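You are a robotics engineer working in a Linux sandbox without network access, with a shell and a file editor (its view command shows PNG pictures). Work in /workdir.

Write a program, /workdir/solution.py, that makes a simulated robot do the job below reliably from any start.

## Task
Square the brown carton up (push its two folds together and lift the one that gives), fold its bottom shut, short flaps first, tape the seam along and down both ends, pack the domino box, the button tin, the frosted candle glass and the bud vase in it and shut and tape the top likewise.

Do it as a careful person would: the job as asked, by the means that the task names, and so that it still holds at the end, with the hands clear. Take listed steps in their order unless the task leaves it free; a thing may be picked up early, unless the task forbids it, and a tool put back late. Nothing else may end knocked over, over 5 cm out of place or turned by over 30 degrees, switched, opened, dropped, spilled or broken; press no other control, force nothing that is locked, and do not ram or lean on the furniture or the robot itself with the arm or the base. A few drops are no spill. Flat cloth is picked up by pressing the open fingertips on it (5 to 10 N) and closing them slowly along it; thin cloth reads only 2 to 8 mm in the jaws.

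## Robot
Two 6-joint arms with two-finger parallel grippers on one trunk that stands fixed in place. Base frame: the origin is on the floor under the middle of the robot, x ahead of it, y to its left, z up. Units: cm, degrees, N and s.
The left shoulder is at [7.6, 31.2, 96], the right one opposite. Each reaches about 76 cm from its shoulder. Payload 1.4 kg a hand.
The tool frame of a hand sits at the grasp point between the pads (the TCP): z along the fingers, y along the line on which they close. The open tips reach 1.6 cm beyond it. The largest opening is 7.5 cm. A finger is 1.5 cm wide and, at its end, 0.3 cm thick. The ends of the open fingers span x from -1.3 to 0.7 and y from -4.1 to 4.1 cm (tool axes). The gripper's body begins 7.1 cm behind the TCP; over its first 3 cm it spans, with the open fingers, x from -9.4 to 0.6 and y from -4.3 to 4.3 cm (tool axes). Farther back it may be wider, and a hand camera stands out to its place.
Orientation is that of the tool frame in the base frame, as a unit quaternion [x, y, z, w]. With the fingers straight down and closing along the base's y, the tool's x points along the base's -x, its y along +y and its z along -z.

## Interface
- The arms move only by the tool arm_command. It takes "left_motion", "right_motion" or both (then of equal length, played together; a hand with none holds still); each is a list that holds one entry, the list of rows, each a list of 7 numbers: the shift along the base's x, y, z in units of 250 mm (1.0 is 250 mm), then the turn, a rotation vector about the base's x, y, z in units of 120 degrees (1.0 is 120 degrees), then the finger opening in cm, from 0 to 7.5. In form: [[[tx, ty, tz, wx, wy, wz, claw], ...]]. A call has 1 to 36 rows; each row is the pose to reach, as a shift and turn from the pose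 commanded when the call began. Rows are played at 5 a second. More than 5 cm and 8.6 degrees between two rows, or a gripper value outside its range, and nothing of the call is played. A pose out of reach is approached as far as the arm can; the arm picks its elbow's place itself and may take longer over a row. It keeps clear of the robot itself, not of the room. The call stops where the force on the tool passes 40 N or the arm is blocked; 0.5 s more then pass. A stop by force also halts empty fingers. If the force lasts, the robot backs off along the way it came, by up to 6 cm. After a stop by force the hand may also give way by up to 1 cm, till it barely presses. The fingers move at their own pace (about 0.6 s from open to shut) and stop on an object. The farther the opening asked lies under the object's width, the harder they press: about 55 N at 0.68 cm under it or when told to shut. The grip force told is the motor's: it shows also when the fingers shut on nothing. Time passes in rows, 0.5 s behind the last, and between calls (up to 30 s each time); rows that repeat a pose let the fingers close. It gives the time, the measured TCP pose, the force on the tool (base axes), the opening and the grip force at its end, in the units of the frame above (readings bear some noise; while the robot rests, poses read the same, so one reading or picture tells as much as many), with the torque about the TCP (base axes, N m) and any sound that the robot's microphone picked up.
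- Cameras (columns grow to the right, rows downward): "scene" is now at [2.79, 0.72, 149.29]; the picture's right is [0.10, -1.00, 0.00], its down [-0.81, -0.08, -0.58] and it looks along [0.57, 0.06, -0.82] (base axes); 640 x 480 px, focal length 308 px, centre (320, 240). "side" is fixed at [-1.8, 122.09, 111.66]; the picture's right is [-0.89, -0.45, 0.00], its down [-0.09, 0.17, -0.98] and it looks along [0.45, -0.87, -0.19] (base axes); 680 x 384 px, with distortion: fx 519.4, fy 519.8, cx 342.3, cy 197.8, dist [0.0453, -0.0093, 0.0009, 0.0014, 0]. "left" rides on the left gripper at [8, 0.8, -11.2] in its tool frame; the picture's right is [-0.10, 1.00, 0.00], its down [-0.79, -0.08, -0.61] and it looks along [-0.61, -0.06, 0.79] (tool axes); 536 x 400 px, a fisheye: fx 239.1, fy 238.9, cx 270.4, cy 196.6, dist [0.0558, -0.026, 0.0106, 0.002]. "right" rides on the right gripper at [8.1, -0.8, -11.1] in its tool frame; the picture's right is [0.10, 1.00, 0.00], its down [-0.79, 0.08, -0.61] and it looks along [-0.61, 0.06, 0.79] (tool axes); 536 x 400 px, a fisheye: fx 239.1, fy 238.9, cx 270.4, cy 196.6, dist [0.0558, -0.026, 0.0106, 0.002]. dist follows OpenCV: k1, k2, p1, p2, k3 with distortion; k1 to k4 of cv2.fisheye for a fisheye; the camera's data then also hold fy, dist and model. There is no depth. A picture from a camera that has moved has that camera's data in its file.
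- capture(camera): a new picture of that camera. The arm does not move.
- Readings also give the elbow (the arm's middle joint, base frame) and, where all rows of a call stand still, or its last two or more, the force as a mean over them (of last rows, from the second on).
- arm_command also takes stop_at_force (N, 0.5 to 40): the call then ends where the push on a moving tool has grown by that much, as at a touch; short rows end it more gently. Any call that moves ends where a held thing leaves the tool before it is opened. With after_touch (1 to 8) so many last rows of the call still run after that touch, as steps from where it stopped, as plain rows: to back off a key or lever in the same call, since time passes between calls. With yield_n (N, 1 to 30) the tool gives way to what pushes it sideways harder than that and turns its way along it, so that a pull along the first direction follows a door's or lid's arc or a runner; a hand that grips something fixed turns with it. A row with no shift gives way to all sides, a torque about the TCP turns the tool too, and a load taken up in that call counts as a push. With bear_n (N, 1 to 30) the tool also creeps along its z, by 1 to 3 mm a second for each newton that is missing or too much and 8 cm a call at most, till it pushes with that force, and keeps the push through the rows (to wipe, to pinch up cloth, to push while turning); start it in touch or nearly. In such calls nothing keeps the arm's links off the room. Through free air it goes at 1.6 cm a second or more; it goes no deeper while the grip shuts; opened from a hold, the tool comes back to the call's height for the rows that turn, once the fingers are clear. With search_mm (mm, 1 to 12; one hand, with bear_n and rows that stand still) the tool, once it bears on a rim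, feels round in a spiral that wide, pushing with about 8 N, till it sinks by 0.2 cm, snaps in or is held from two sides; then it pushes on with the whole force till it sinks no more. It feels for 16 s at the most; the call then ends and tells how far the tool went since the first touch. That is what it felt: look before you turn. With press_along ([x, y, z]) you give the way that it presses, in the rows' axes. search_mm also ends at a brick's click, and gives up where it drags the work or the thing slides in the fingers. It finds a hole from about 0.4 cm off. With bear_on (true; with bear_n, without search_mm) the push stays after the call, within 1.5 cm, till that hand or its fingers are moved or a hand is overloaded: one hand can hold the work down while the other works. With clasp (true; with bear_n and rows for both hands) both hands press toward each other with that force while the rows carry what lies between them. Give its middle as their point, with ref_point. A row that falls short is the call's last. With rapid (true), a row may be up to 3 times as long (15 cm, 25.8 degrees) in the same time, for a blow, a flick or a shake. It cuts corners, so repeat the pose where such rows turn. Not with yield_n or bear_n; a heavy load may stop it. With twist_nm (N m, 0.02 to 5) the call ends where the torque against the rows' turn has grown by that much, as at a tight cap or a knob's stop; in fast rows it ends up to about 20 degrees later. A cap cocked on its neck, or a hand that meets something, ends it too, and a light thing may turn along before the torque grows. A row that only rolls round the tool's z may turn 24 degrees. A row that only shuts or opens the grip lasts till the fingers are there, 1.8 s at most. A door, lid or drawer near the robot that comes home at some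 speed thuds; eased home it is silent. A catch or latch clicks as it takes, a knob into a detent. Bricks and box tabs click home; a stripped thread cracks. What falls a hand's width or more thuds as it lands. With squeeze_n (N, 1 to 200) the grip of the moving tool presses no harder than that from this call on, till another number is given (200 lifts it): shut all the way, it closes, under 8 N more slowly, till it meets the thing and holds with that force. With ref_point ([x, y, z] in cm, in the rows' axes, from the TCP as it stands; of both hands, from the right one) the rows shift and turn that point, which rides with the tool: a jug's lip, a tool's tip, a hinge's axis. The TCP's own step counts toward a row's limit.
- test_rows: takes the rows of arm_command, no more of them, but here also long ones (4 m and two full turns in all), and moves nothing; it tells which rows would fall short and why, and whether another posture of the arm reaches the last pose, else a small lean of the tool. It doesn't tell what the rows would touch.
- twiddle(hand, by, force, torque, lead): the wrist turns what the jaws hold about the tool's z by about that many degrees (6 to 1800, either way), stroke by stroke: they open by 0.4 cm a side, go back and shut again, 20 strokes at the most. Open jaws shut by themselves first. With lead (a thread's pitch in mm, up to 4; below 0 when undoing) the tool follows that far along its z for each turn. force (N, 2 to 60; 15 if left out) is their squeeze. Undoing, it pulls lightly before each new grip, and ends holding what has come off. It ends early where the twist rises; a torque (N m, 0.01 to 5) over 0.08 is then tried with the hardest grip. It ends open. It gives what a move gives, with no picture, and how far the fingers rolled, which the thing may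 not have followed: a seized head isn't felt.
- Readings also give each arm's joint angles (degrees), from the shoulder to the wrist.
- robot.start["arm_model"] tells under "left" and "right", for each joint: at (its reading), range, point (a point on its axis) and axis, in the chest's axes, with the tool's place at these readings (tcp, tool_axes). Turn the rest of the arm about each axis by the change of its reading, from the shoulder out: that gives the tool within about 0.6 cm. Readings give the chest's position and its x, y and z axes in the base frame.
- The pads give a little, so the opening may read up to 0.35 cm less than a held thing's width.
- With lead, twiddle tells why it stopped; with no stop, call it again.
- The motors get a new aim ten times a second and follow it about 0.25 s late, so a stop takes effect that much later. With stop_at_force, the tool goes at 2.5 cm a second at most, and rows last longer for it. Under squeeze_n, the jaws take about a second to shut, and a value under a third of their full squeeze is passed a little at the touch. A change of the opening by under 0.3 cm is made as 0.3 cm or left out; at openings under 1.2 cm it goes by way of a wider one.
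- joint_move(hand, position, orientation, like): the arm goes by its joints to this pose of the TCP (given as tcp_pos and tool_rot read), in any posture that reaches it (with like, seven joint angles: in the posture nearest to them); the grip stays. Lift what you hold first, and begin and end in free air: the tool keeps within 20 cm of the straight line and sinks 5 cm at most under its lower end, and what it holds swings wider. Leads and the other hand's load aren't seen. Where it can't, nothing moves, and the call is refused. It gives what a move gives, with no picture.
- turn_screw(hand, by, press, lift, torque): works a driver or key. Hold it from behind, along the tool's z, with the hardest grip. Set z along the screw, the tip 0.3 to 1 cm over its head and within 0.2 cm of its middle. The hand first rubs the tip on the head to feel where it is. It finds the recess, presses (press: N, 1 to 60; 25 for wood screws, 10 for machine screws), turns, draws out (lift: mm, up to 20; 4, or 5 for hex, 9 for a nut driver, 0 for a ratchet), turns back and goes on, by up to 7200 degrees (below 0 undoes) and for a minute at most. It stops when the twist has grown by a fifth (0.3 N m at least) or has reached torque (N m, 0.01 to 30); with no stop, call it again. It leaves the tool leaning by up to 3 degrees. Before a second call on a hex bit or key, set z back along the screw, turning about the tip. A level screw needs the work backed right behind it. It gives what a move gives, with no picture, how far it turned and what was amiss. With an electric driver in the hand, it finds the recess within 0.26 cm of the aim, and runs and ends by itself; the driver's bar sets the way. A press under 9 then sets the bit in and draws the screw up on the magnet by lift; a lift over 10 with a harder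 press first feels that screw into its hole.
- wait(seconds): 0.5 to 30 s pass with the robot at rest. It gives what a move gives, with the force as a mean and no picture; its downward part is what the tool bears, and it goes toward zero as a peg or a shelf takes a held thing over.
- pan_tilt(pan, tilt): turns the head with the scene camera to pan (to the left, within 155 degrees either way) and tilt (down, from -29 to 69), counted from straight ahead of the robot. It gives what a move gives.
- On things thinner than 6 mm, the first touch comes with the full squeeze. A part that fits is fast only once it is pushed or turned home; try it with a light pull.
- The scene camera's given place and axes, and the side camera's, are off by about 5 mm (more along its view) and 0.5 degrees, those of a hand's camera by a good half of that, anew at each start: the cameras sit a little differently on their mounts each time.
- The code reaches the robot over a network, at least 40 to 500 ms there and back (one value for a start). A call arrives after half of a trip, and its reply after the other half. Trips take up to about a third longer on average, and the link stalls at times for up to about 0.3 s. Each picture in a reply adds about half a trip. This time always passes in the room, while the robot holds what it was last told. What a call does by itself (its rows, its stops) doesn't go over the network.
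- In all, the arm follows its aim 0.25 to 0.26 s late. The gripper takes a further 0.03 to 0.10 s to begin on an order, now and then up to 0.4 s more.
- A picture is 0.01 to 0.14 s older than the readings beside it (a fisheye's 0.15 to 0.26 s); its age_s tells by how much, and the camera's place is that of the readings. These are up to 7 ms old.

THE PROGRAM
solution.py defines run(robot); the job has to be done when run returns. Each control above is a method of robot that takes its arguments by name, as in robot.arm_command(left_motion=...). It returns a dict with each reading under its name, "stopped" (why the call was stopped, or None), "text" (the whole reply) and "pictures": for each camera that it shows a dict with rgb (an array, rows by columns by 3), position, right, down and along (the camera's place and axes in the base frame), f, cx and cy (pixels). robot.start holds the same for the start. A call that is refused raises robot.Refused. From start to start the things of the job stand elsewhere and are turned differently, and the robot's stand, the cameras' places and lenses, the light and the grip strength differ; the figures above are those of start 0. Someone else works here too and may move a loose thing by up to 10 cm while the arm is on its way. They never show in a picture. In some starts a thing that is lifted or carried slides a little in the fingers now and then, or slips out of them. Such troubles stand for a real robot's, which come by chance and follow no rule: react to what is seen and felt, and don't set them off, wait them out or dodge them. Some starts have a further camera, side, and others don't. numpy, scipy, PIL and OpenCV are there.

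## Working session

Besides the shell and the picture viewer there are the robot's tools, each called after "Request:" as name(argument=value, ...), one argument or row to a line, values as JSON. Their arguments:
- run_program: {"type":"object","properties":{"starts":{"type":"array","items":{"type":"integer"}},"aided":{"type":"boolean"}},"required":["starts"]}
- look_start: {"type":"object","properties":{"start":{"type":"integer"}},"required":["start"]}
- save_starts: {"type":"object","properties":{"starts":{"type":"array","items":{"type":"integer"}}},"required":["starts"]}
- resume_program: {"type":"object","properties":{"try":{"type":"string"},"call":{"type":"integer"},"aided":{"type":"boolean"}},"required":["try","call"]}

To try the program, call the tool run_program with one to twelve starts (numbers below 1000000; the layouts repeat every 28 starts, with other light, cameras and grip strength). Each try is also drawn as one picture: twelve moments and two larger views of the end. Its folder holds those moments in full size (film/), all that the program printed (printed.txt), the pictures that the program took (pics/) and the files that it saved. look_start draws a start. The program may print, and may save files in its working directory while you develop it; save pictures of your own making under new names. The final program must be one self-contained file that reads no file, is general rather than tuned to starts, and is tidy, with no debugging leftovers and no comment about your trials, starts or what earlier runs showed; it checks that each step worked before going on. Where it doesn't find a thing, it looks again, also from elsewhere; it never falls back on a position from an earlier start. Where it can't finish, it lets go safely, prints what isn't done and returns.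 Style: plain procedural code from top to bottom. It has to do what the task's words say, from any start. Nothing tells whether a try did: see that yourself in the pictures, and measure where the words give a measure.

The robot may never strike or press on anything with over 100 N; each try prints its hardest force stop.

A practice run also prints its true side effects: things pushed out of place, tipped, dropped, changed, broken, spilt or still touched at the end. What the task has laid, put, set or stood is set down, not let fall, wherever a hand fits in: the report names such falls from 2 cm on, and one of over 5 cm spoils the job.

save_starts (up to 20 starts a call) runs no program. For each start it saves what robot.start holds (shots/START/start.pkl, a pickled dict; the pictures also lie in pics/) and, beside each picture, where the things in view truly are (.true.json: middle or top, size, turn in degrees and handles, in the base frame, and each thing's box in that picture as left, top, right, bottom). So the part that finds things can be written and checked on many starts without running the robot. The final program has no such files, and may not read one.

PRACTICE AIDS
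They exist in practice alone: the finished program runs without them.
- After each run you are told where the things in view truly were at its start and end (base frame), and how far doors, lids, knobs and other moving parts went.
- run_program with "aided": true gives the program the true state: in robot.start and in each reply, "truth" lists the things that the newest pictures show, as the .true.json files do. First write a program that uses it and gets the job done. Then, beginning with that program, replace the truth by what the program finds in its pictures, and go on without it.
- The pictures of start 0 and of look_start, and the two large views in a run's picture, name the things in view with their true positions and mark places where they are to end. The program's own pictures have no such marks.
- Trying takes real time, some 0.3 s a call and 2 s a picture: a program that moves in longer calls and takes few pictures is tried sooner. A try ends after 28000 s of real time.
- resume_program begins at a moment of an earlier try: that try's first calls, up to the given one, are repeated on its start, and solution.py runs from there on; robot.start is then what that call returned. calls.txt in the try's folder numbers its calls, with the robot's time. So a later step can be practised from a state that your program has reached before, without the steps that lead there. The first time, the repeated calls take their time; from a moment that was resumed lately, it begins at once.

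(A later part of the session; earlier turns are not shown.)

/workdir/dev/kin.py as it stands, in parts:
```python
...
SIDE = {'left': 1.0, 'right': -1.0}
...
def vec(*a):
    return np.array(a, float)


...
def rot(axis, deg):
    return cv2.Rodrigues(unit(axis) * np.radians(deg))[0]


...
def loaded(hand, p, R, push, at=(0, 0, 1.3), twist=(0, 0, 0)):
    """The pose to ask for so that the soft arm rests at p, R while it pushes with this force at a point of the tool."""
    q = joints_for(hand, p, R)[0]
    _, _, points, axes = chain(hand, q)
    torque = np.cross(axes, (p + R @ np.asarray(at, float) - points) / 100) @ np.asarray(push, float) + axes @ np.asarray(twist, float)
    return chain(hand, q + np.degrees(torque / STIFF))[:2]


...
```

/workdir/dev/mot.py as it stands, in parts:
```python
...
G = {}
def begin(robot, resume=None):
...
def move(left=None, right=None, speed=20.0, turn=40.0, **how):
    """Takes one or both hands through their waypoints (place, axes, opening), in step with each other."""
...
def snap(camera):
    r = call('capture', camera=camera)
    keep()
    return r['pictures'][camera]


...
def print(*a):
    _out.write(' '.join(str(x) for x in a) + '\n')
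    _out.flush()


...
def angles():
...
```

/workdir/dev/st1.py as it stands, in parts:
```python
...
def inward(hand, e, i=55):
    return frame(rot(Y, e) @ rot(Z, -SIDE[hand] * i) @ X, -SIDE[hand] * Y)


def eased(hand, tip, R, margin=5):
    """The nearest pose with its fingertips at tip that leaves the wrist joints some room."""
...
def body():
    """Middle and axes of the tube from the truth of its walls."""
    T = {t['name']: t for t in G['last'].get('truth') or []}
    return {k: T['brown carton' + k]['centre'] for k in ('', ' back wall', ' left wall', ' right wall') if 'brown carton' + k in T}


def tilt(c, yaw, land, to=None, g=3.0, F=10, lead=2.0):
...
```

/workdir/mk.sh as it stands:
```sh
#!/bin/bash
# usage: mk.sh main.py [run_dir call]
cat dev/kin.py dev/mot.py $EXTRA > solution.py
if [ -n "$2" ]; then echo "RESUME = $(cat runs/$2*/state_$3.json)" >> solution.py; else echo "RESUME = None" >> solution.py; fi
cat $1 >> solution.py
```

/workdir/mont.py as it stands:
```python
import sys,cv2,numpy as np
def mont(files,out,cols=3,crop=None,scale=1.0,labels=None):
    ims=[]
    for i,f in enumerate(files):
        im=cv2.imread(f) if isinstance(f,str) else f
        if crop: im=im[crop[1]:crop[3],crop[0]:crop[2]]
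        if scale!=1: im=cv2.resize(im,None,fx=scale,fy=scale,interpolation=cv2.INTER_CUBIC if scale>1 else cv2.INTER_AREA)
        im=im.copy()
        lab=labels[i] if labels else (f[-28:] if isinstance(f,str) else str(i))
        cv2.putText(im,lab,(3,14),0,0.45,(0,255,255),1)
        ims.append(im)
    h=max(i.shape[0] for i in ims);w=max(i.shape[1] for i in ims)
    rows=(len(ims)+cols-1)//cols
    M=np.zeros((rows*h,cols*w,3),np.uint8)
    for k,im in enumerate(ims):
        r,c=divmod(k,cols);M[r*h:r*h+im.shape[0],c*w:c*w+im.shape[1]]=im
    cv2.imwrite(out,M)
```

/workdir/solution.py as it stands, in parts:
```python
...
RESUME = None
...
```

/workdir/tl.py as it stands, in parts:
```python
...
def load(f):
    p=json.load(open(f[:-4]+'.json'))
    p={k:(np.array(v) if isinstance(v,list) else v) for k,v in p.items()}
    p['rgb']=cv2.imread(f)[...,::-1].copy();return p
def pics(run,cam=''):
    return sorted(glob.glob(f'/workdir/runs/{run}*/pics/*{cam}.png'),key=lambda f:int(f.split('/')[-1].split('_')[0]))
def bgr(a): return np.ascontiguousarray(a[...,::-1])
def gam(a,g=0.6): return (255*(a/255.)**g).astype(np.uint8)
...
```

```bash
cd /workdir; ./lg 36 130 | sed 's/ wall//g'
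```

```text
#8 t=17.4 | L p[42.1 16.5 95.1] e[0.8 0 -0.7] r[1 -0 1] F[6 -0 0] g0.00/39 
 83.9 bot FBLR 0 0 0 - top 0 0 0 - C [45.5, -7.4, 74.2] -94.0 0 I [41.0, -7.1, 81.8] -94.0
#9 t=20.5 | R p[45.5 -9.2 86.1] e[0.5 1.4 3.3] r[6 -2 0] F[2 -1 10] g0.78/2 
 135.0 bot FBLR 0 0 0 - top 0 0 0 - C [45.5, -7.7, 74.2] -94.0 0 I [41.0, -7.4, 81.8] -94.0
#11 t=23.5 | R p[44.8 -23.4 90.3] e[0.1 0.4 0.3] r[1 0 -1] F[1 -1 2] g0.75/0 
 81.6 bot FBLR - 0 0 -0 top 0 0 - -0 C [45.4, -8.9, 74.2] -94.0 0 I [40.9, -8.6, 81.8] -94.0
#12 t=24.5 | R p[44.6 -24.9 93.1] e[0 0.3 -0.9] r[1 1 -1] F[0 1 -2] g0.75/0 
 78.3 bot FBLR - 0 0 -0 top - 0 0 -0 C [45.4, -8.9, 74.2] -94.0 0 I [40.9, -8.6, 81.8] -94.0
 78.3 bot FBLR - 0 0 -0 top - 0 0 -0 C [45.4, -8.9, 74.2] -94.0 0 I [40.9, -8.6, 81.8] -94.0
CHECK right red tape gun -2.4 room 17 body 7.2
#14 t=28.4 | L p[44.1 7.1 92.3] e[0.3 0.1 -1.8] r[2 2 1] F[4 -0 -3] g2.99/0 | R p[41.5 -27.3 93.2] e[0.2 0.1 -0.8] r[-1 1 -0] F[4 
#15 t=30.2 | L p[43.1 5.7 81.8] e[-0.5 0.2 -0.2] r[1 2 -0] F[-1 2 4] g2.99/0 | R p[40.8 -25.8 82.2] e[-0.7 0.1 0.2] r[1 1 0] F[-2 
#16 t=32.6 | L p[43.1 2.5 82.5] e[1.8 2.2 -0.8] r[2 1 6] F[-0 12 2] g2.99/0 | R p[41.8 -23.1 82.7] e[1.8 -2.2 0.2] r[-2 -2 -6] F[-
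{'': [45.6, -10.4, 74.2], ' back': [45.6, -10.5, 89.5], ' left': [46.3, 0.7, 81.9]}
#17 t=34.4 | L p[43.6 2.5 90.1] e[2.3 2.1 -1.5] r[1 1 6] F[3 11 -4] g2.99/0 | R p[41.9 -23.1 90.4] e[1.8 -2.2 -0.5] r[-2 -2 -6] F[
{'': [46.0, -10.6, 81.8], ' back': [45.8, -10.5, 97.1], ' left': [46.7, 0.6, 89.5]}
#18 t=35.5 | L p[42 6.1 89.1] e[2.9 2.1 -2.3] r[3 4 9] F[4 8 -4] g2.99/0 | R p[38.5 -19.3 89.9] e[0.7 -1.5 -1] r[-0 2 -3] F[1 -11 
shifted {'': [42.9, -7.3, 80.8], ' back': [43.7, -6.9, 96.1], ' left': [45.1, 3.9, 88.2]}
#19 t=36.7 | L p[41.6 6.1 89.3] e[2.4 2.1 -2.4] r[3 2 8] F[1 9 -6] g2.99/0 | R p[38.6 -19.4 90.6] e[0.7 -1.6 -0.6] r[-1 0 -4] F[-1
5 {'': [42.2, -7.2, 81.1], ' back': [43.9, -7.0, 96.4], ' left': [44.6, 4.0, 88.2]}
#20 t=37.7 | L p[39.8 4.7 90.3] e[0.4 0.7 -1.7] r[2 1 3] F[-0 1 -4] g3.03/0 | R p[38.3 -18.4 91] e[0.4 -0.6 -0.6] r[-1 0 -2] F[-0 
10 {'': [41.3, -3.4, 78.3], ' back': [41.7, -7.6, 93.0], ' left': [41.5, 4.9, 81.7]}
#21 t=38.9 | L p[39.9 4.2 92.1] e[0.3 0.2 -0.5] r[0 -1 1] F[0 0 -2] g2.99/0 | R p[38.2 -18.2 91.4] e[-0.1 -0.4 -0.8] r[-0 1 -1] F[
20 {'': [41.3, -3.5, 77.3], ' back': [41.3, -6.2, 92.4], ' left': [41.2, 5.8, 81.8]}
#22 t=40.6 | L p[40.8 3.8 93.3] e[0.1 -0 -0.6] r[1 -2 0] F[-1 -1 -1] g2.99/0 | R p[39.5 -17.9 94] e[0.1 -0.2 0.6] r[1 -2 -0] F[-2 
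45 {'': [41.0, -2.7, 74.2], ' back': [40.9, -6.8, 89.0], ' left': [41.2, 6.4, 81.6]}
#23 t=42.4 | L p[42.2 3.5 94.6] e[0 -0.1 0.2] r[1 -3 -0] F[-4 -0 0] g2.99/0 | R p[41 -17.9 94.6] e[0 -0.1 0.5] r[1 -2 -0] F[-4 1 0
70 {'': [41.0, -2.7, 74.2], ' back': [40.9, -6.8, 89.0], ' left': [41.2, 6.4, 81.6]}
#24 t=44.0 | L p[43.2 3.3 94.4] e[-0.2 -0.1 0] r[1 -2 -0] F[-6 -1 -0] g2.99/0 | R p[42.5 -17.9 94.6] e[0.2 -0.1 0.5] r[1 -3 -0] F[
90 {'': [41.0, -2.7, 74.2], ' back': [40.9, -6.8, 89.0], ' left': [41.2, 6.4, 81.6]}
#25 t=45.0 | L p[43.4 3.3 93.3] e[-0.1 -0.1 0.8] r[1 -1 -0] F[-1 -0 2] g2.99/0 | R p[42.6 -17.9 93.3] e[0.2 -0.1 1.1] r[1 -2 -0] F
#26 t=46.4 | L p[43.6 3.1 91.6] e[0.2 -0.3 1.4] r[-0 -1 -0] F[-0 -1 3] g2.99/0 | R p[42.7 -17.9 90.9] e[0.4 -0.1 1.1] r[0 -2 -0] F
{'': [41.0, -2.7, 74.2], ' back': [40.9, -6.9, 88.9], ' left': [41.3, 6.4, 81.6]}
#27 t=48.8 | L p[44.5 8.9 90.1] e[0 -0.3 0.7] r[-1 -1 1] F[-6 -1 2] g2.99/0 | R p[42.5 -23.1 89.9] e[0.3 0.1 0.5] r[0 -1 -1] F[-4 
{'': [41.0, -2.7, 74.2], ' back': [40.8, -9.7, 87.8], ' left': [41.2, 5.0, 81.1]}
 62.1 bot FBLR 0 0 -0 -0 top 1 0 0 - C [41.0, -2.7, 74.2] -92.0 0 I [36.5, -2.5, 81.8] -92.0
```

```bash
cd /workdir; cat > dev/e15.py <<'E'
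def run(robot):
    begin(robot, RESUME)
    snap('scene'); print(body()); snap('left'); snap('right')
    A = rot(Z, -4); lead = 2; g = 3; F = 10
    def hands(mid, turned, gap, push):
        out = {}
        for h, s in SIDE.items():
            tip = mid + A @ rot(Y, turned) @ vec(-lead, s * gap, 0)
            out[h] = (*loaded(h, *eased(h, tip, A @ inward(h, 22 + turned)), -s * push * A[:, 1] + 0.08 * push * Z), g)
        return out
    for t in (4, 6, 8, 10):
        move(**hands(vec(43, -7, 90), t, 11.6, F), speed=8, turn=25); print(body()); snap('left')
E
EXTRA=dev/st1.py ./mk.sh dev/e15.py 036 18
```

```text
(no output)
```

Request:
resume_program(
  try="036_start30",
  call=18,
  aided=true,
)

```text
start 30: the program ran to its end; ended at 39 s after 11 calls; force stops 0; side effects: sold carton right is still touched; sold carton back is still touched; picture: runs/037_start30/film.png
truly, at the start (base frame, cm): brown carton middle [45.9, 0.6, 74.2], turned -94.0 degrees; domino box middle [76.9, 38.0, 75.7], turned -177.0 degrees; brown carton inside top [41.4, 0.9, 81.8], turned -94.0 degrees; button tin middle [66.2, 24.9, 75.7], turned 152.0 degrees; frosted candle glass middle [71.4, -9.8, 77.2], turned 155.0 degrees; bud vase middle [73.3, -26.9, 77.6], turned -66.0 degrees; brown carton back bottom flap middle [35.9, -13.7, 75.1], turned to 0.0 degrees (shut 90.0, open 0.0); brown carton front bottom flap middle [37.0, 1.2, 74.2], turned to 0.0 degrees (shut 90.0, open 0.0); brown carton left bottom flap middle [37.6, 4.7, 74.8], turned to 0.0 degrees (shut 90.0, open 0.0); short shaker middle [42.5, 40.0, 76.7], turned -101.0 degrees; brown carton back wall middle [44.7, -14.4, 75.1], turned to 178.0 degrees (shut 90.0, open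 0.0); brown carton left wall middle [46.1, 4.1, 74.8], turned to 2.0 degrees (shut 90.0, open 0.0); tall shaker middle [46.5, 26.0, 78.7], turned -81.0 degrees; brown carton back top flap middle [53.6, -15.0, 75.1], turned to 0.0 degrees (shut 90.0, open 0.0); brown carton front top flap middle [54.7, -0.1, 74.2], turned to 0.0 degrees (shut 90.0, open 0.0); brown carton left top flap middle [54.6, 3.4, 74.8], turned to 0.0 degrees (shut 90.0, open 0.0)
truly, at the end (base frame, cm): brown carton middle [41.4, -3.0, 78.1], turned -89.0 degrees; domino box middle [76.9, 38.0, 75.7], turned -177.0 degrees; button tin middle [66.2, 24.9, 75.7], turned 152.0 degrees; frosted candle glass middle [71.4, -9.8, 77.2], turned 155.0 degrees; bud vase middle [73.3, -26.9, 77.6], turned -66.0 degrees; brown carton right wall middle [41.6, -15.7, 89.3], turned to 51.3 degrees (shut 90.0, open 0.0); brown carton right bottom flap middle [33.1, -15.8, 89.3], turned to -0.0 degrees (shut 90.0, open 0.0); brown carton left wall middle [41.3, 5.2, 81.5], turned to 51.3 degrees (shut 90.0, open 0.0); brown carton left bottom flap middle [32.8, 5.1, 81.5], turned to 0.0 degrees (shut 90.0, open 0.0); brown carton back wall middle [41.5, -7.4, 92.7], turned to 128.7 degrees (shut 90.0, open 0.0); brown carton right top flap middle [50.1, -15.6, 89.3], turned to -0.0 degrees (shut 90.0, open 0.0); brown carton back bottom flap middle [32.6, -7.5, 92.7], turned to 0.0 degrees (shut 90.0, open 0.0); brown carton left top flap middle [49.8, 5.3, 81.5], turned to 0.0 degrees (shut 90.0, open 0.0); brown carton back top flap middle [50.3, -7.3, 92.7], turned to 0.0 degrees (shut 90.0, open 0.0); brown carton front bottom flap middle [32.5, -3.1, 78.1], turned to -0.0 degrees (shut 90.0, open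 0.0); brown carton front top flap middle [50.3, -2.9, 78.2], turned to 1.2 degrees (shut 90.0, open 0.0)
truly, parts that move: brown carton back bottom flap turns from 90 (shut) to 0 (open) degrees: 0 at the start, 0 to 0 on the way, 0 at the end; brown carton front bottom flap turns from 90 (shut) to 0 (open) degrees: 0 at the start, 0 to 0 on the way, -0 at the end; brown carton left bottom flap turns from 90 (shut) to 0 (open) degrees: 0 at the start, 0 to 0 on the way, 0 at the end; brown carton back wall turns from 90 (shut) to 0 (open) degrees: 178 at the start, 45 to 178 on the way, 128.7 at the end; brown carton left wall turns from 90 (shut) to 0 (open) degrees: 2 at the start, 2 to 135 on the way, 51.3 at the end; brown carton back top flap turns from 90 (shut) to 0 (open) degrees: 0 at the start, 0 to 0 on the way, 0 at the end; brown carton front top flap turns from 90 (shut) to 0 (open) degrees: 0 at the start, 0 to 1.3 on the way, 1.2 at the end; brown carton left top flap turns from 90 (shut) to 0 (open) degrees: 0 at the start, 0 to 0 on the way, 0 at the end
```

```bash
cd /workdir; ./lg 36 130 | sed 's/ wall//g'; ./py - <<'E'
from tl import *
fs=[f for f in pics('037') if 'scene' not in f and 'side' not in f][-6:]
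mont([bgr(gam(load(f)['rgb'],0.7))[40:300,100:440] for f in fs],'v/a.png',3,labels=[f.split('/')[-1] for f in fs])
E
```

```text
{'': [42.9, -7.3, 80.8], ' back': [43.7, -6.9, 96.1], ' left': [45.1, 3.9, 88.2]}
#22 t=36.6 | L p[41.8 6.1 89.8] e[2.6 2 -1.9] r[3 1 9] F[1 8 -4] g2.99/0 | R p[38.6 -19.4 90.8] e[0.8 -1.6 -0.4] r[-1 -1 -4] F[-2 
{'': [42.7, -7.3, 81.5], ' back': [43.8, -7.0, 96.8], ' left': [44.9, 3.9, 88.8], ' right': [41.6, -18.2, 89.5]}
#24 t=37.5 | L p[41.6 6.1 89.5] e[2.3 2.1 -2.3] r[3 1 9] F[2 8 -5] g2.99/0 | R p[38.6 -19.4 90.7] e[0.8 -1.6 -0.6] r[-1 -0 -4] F[-
{'': [42.1, -7.1, 81.2], ' back': [44.0, -7.0, 96.5], ' left': [44.6, 4.0, 88.4], ' right': [41.5, -18.1, 89.3]}
#26 t=38.3 | L p[40 5.1 89.7] e[0.7 1.1 -2.2] r[3 2 4] F[-1 3 -6] g3.03/1 | R p[38.4 -18.7 90.9] e[0.5 -0.9 -0.6] r[-1 0 -3] F[-0 
{'': [41.0, -3.6, 78.8], ' back': [42.3, -8.1, 93.4], ' left': [41.9, 4.7, 82.6], ' right': [41.4, -16.4, 89.7]}
#28 t=39.2 | L p[39.5 4.6 90.7] e[0.2 0.6 -1.4] r[1 0 2] F[-1 1 -4] g2.99/0 | R p[38.2 -18.4 90.9] e[0.2 -0.6 -0.7] r[-1 1 -2] F[-
{'': [41.3, -3.0, 78.1], ' back': [41.5, -7.5, 92.8], ' left': [41.4, 5.2, 81.6], ' right': [41.4, -15.7, 89.3]}
```

View /workdir/v/a.png

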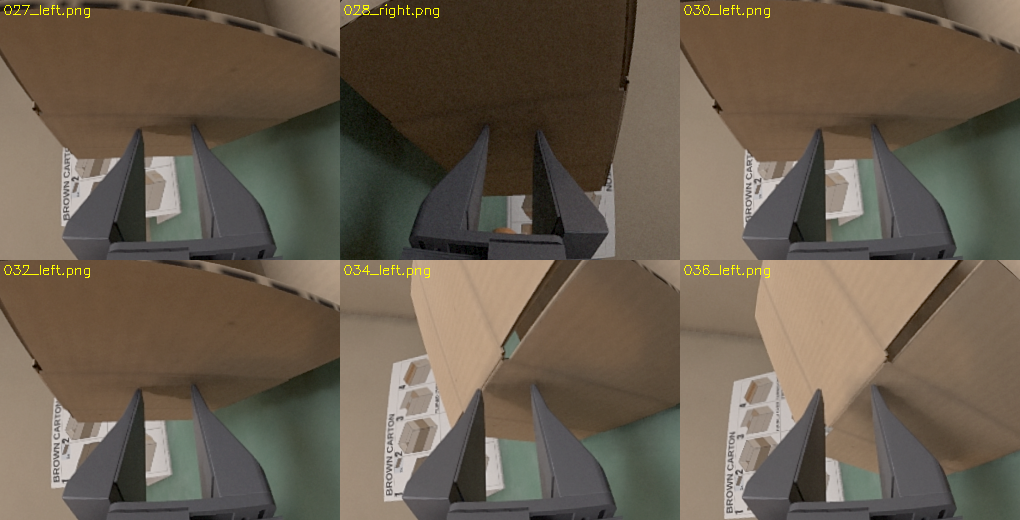

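```bash
cd /workdir; cat > dev/e15.py <<'E'
def run(robot):
    begin(robot, RESUME)
    snap('scene')
    b = body()
    c = (vec(*b['']) + b[' back wall']) / 2
    tilt(c, G['truth']['brown carton']['yaw'] + 90, 86.6, vec(44, -8, 0), g=0, F=8)
    snap('scene'); angles()
E
EXTRA=dev/st1.py ./mk.sh dev/e15.py 036 13
```

```text
(no output)
```

Request:
resume_program(
  try="036_start30",
  call=13,
  aided=true,
)

```text
start 30: the program ran to its end; ended at 49 s after 16 calls; force stops 0; side effects: none; picture: runs/038_start30/film.png
truly, at the start (base frame, cm): brown carton middle [45.9, 0.6, 74.2], turned -94.0 degrees; domino box middle [76.9, 38.0, 75.7], turned -177.0 degrees; brown carton inside top [41.4, 0.9, 81.8], turned -94.0 degrees; button tin middle [66.2, 24.9, 75.7], turned 152.0 degrees; frosted candle glass middle [71.4, -9.8, 77.2], turned 155.0 degrees; bud vase middle [73.3, -26.9, 77.6], turned -66.0 degrees; brown carton back bottom flap middle [35.9, -13.7, 75.1], turned to 0.0 degrees (shut 90.0, open 0.0); brown carton front bottom flap middle [37.0, 1.2, 74.2], turned to 0.0 degrees (shut 90.0, open 0.0); brown carton left bottom flap middle [37.6, 4.7, 74.8], turned to 0.0 degrees (shut 90.0, open 0.0); short shaker middle [42.5, 40.0, 76.7], turned -101.0 degrees; brown carton back wall middle [44.7, -14.4, 75.1], turned to 178.0 degrees (shut 90.0, open 0.0); brown carton left wall middle [46.1, 4.1, 74.8], turned to 2.0 degrees (shut 90.0, open 0.0); tall shaker middle [46.5, 26.0, 78.7], turned -81.0 degrees; brown carton back top flap middle [53.6, -15.0, 75.1], turned to 0.0 degrees (shut 90.0, open 0.0); brown carton front top flap middle [54.7, -0.1, 74.2], turned to 0.0 degrees (shut 90.0, open 0.0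); brown carton left top flap middle [54.6, 3.4, 74.8], turned to 0.0 degrees (shut 90.0, open 0.0)
truly, at the end (base frame, cm): brown carton middle [43.1, 3.6, 74.2], turned -76.0 degrees; domino box middle [76.9, 38.0, 75.7], turned -177.0 degrees; brown carton inside top [38.7, 2.5, 81.8], turned -76.0 degrees; button tin middle [66.2, 24.9, 75.7], turned 152.0 degrees; frosted candle glass middle [71.4, -9.8, 77.2], turned 155.0 degrees; bud vase middle [73.3, -26.9, 77.6], turned -66.0 degrees; brown carton left wall middle [41.1, 11.2, 81.2], turned to 64.3 degrees (shut 90.0, open 0.0); brown carton back wall middle [44.6, -2.7, 88.1], turned to 115.7 degrees (shut 90.0, open 0.0); brown carton left top flap middle [49.4, 13.3, 81.2], turned to 0.0 degrees (shut 90.0, open 0.0); brown carton back top flap middle [53.2, -0.6, 88.1], turned to 0.1 degrees (shut 90.0, open 0.0); brown carton left bottom flap middle [32.9, 9.2, 81.2], turned to 0.0 degrees (shut 90.0, open 0.0); brown carton right bottom flap middle [38.3, -12.5, 81.0], turned to -0.0 degrees (shut 90.0, open 0.0); brown carton back bottom flap middle [36.0, -4.9, 88.1], turned to 0.1 degrees (shut 90.0, open 0.0); brown carton right wall middle [46.5, -10.4, 81.1], turned to 64.3 degrees (shut 90.0, open 0.0); brown carton front top flap middle [51.7, 5.7, 74.3], turned to 1.2 degrees (shut 90.0, open 0.0); brown carton front bottom flap middle [34.4, 1.4, 74.2], turned to 1.1 degrees (shut 90.0, open 0.0)
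truly, parts that move: brown carton back bottom flap turns from 90 (shut) to 0 (open) degrees: 0 at the start, 0 to 0.1 on the way, 0.1 at the end; brown carton front bottom flap turns from 90 (shut) to 0 (open) degrees: 0 at the start, 0 to 1.1 on the way, 1.1 at the end; brown carton left bottom flap turns from 90 (shut) to 0 (open) degrees: 0 at the start, 0 to 0 on the way, 0 at the end; brown carton back wall turns from 90 (shut) to 0 (open) degrees: 178 at the start, 45 to 178 on the way, 115.7 at the end; brown carton left wall turns from 90 (shut) to 0 (open) degrees: 2 at the start, 2 to 135 on the way, 64.3 at the end; brown carton back top flap turns from 90 (shut) to 0 (open) degrees: 0 at the start, 0 to 0.1 on the way, 0.1 at the end; brown carton front top flap turns from 90 (shut) to 0 (open) degrees: 0 at the start, 0 to 1.4 on the way, 1.2 at the end; brown carton left top flap turns from 90 (shut) to 0 (open) degrees: 0 at the start, 0 to 0 on the way, 0 at the end
```

```bash
cd /workdir; ./lg 36 130 | sed 's/ wall//g'
```

```text
CHECK right red tape gun -2.4 room 17 body 7.2
#15 t=28.5 | L p[44 7.1 92.3] e[0.3 0.1 -1.7] r[2 3 1] F[3 -0 -3] g0.00/39 | R p[41.4 -27.3 93.3] e[0.1 0.1 -0.8] r[-1 1 -1] F[3 -
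#16 t=30.3 | L p[43.2 5.7 81.8] e[-0.5 0.2 -0.2] r[1 1 -1] F[-2 2 2] g0.00/40 | R p[40.6 -25.7 82.2] e[-0.8 0.2 0.2] r[1 1 0] F[-2
#17 t=32.5 | L p[43.1 2.6 82.5] e[1.3 1.8 -0.6] r[2 1 4] F[-1 10 2] g0.00/40 | R p[41.7 -23.2 82.5] e[1.3 -1.8 0.1] r[-2 -1 -4] F[
{'': [45.6, -8.8, 74.2], ' back': [45.4, -11.9, 89.3], ' left': [46.2, 0.8, 81.7]}
#18 t=34.2 | L p[43.6 2.5 90.1] e[1.9 1.7 -1.2] r[1 -0 5] F[3 8 -4] g0.00/39 | R p[42 -23.3 90.4] e[1.6 -1.9 -0.4] r[-2 -2 -5] F[1
{'': [43.9, -8.8, 81.4], ' back': [47.3, -12.0, 96.0], ' left': [46.5, 0.7, 88.7]}
#19 t=35.3 | L p[42.9 5.2 89.1] e[2.4 1.8 -2.1] r[2 3 7] F[3 6 -4] g0.00/39 | R p[39.8 -20.5 89.8] e[0.7 -1.4 -0.9] r[-1 1 -3] F[1
shifted {'': [41.8, -6.3, 80.6], ' back': [46.3, -9.6, 94.9], ' left': [45.7, 3.1, 87.3]}
#20 t=36.3 | L p[42.6 5.2 89.5] e[2 1.8 -2] r[3 1 7] F[1 7 -6] g0.00/39 | R p[39.7 -20.5 90.5] e[0.6 -1.4 -0.6] r[-0 0 -3] F[-1 -8
5 {'': [40.8, -6.3, 81.1], ' back': [46.6, -9.5, 95.0], ' left': [45.2, 3.2, 87.5]}
#21 t=37.5 | L p[41.3 4.2 90.2] e[0.6 1 -1.6] r[2 1 3] F[-0 2 -4] g0.00/39 | R p[39.3 -19.7 90.7] e[0.1 -0.6 -0.7] r[-0 1 -2] F[-0
10 {'': [40.4, -3.2, 80.5], ' back': [44.5, -10.4, 93.4], ' left': [43.0, 4.2, 84.9]}
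#22 t=38.7 | L p[41.2 3.7 91.4] e[0.3 0.4 -1] r[1 -1 1] F[-0 1 -3] g0.00/40 | R p[39.2 -19.4 91.4] e[-0.3 -0.3 -0.7] r[0 1 -1] F[-
20 {'': [43.0, -1.3, 76.2], ' back': [42.5, -6.1, 90.8], ' left': [41.5, 7.3, 82.1]}
#23 t=40.5 | L p[42 3.1 92.9] e[0 -0 -0.6] r[1 -1 0] F[-2 0 -1] g0.00/39 | R p[40.6 -19.2 93.7] e[-0.1 -0.1 0.5] r[1 -1 -0] F[-4 2
45 {'': [42.7, 0.4, 74.2], ' back': [44.1, -5.7, 88.2], ' left': [40.9, 8.2, 81.3]}
#24 t=42.6 | L p[43.2 2.8 94.2] e[-0.1 -0.1 0.1] r[1 -2 -0] F[-6 -1 -0] g0.00/40 | R p[42 -19.2 94.3] e[-0.1 -0.1 0.5] r[1 -1 -0] 
70 {'': [42.7, 0.4, 74.2], ' back': [44.1, -5.7, 88.2], ' left': [40.9, 8.2, 81.3]}
#25 t=44.2 | L p[44.4 2.7 94.2] e[-0.1 -0.1 0.1] r[1 -2 -0] F[-7 0 -0] g0.00/39 | R p[43.6 -19.2 94.3] e[0.2 -0.1 0.5] r[0 -3 -1] 
90 {'': [42.7, 0.4, 74.2], ' back': [44.1, -5.7, 88.2], ' left': [40.9, 8.2, 81.3]}
#26 t=45.2 | L p[44.4 2.7 93] e[-0.1 -0.1 0.8] r[1 -0 -0] F[-1 -1 1] g0.00/39 | R p[43.6 -19.2 93] e[0.2 -0.1 1.1] r[0 -1 -0] F[-0
#27 t=46.5 | L p[44.7 2.6 90.8] e[0.1 -0.2 0.9] r[1 -1 -0] F[0 -1 3] g0.00/39 | R p[43.8 -19.2 90.7] e[0.4 -0.1 1] r[0 -1 -0] F[0 
{'': [42.7, 0.4, 74.2], ' back': [44.1, -5.7, 88.2], ' left': [40.9, 8.2, 81.3]}
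#28 t=48.7 | L p[45.5 8 90.1] e[0.1 -0.2 0.7] r[-1 -1 1] F[-6 -1 1] g0.00/40 | R p[43.4 -24 89.9] e[0.3 0.3 0.5] r[0 -1 -1] F[-5 3
{'': [43.1, 3.6, 74.2], ' back': [44.6, -2.7, 88.1], ' left': [41.1, 11.2, 81.2]}
 64.3 bot FBLR 1 0 0 -0 top 1 0 0 - C [43.1, 3.6, 74.2] -76.0 0 I [38.7, 2.5, 81.8] -76.0
```

```bash
cd /workdir && ls && ls dev
```

```text
dev
last.sh
lg
mk.sh
mont.py
pics
py
runs
shots
solution.py
start0
tl.py
v
vw.py
cam.py
e1.py
e10.py
e11.py
e12.py
e13.py
e14.py
e15.py
e2.py
e3.py
e4.py
e5.py
e6.py
e7.py
e8.py
e9.py
gun0.py
kin.py
map1.py
mot.py
q1.py
q2.py
st1.py
```

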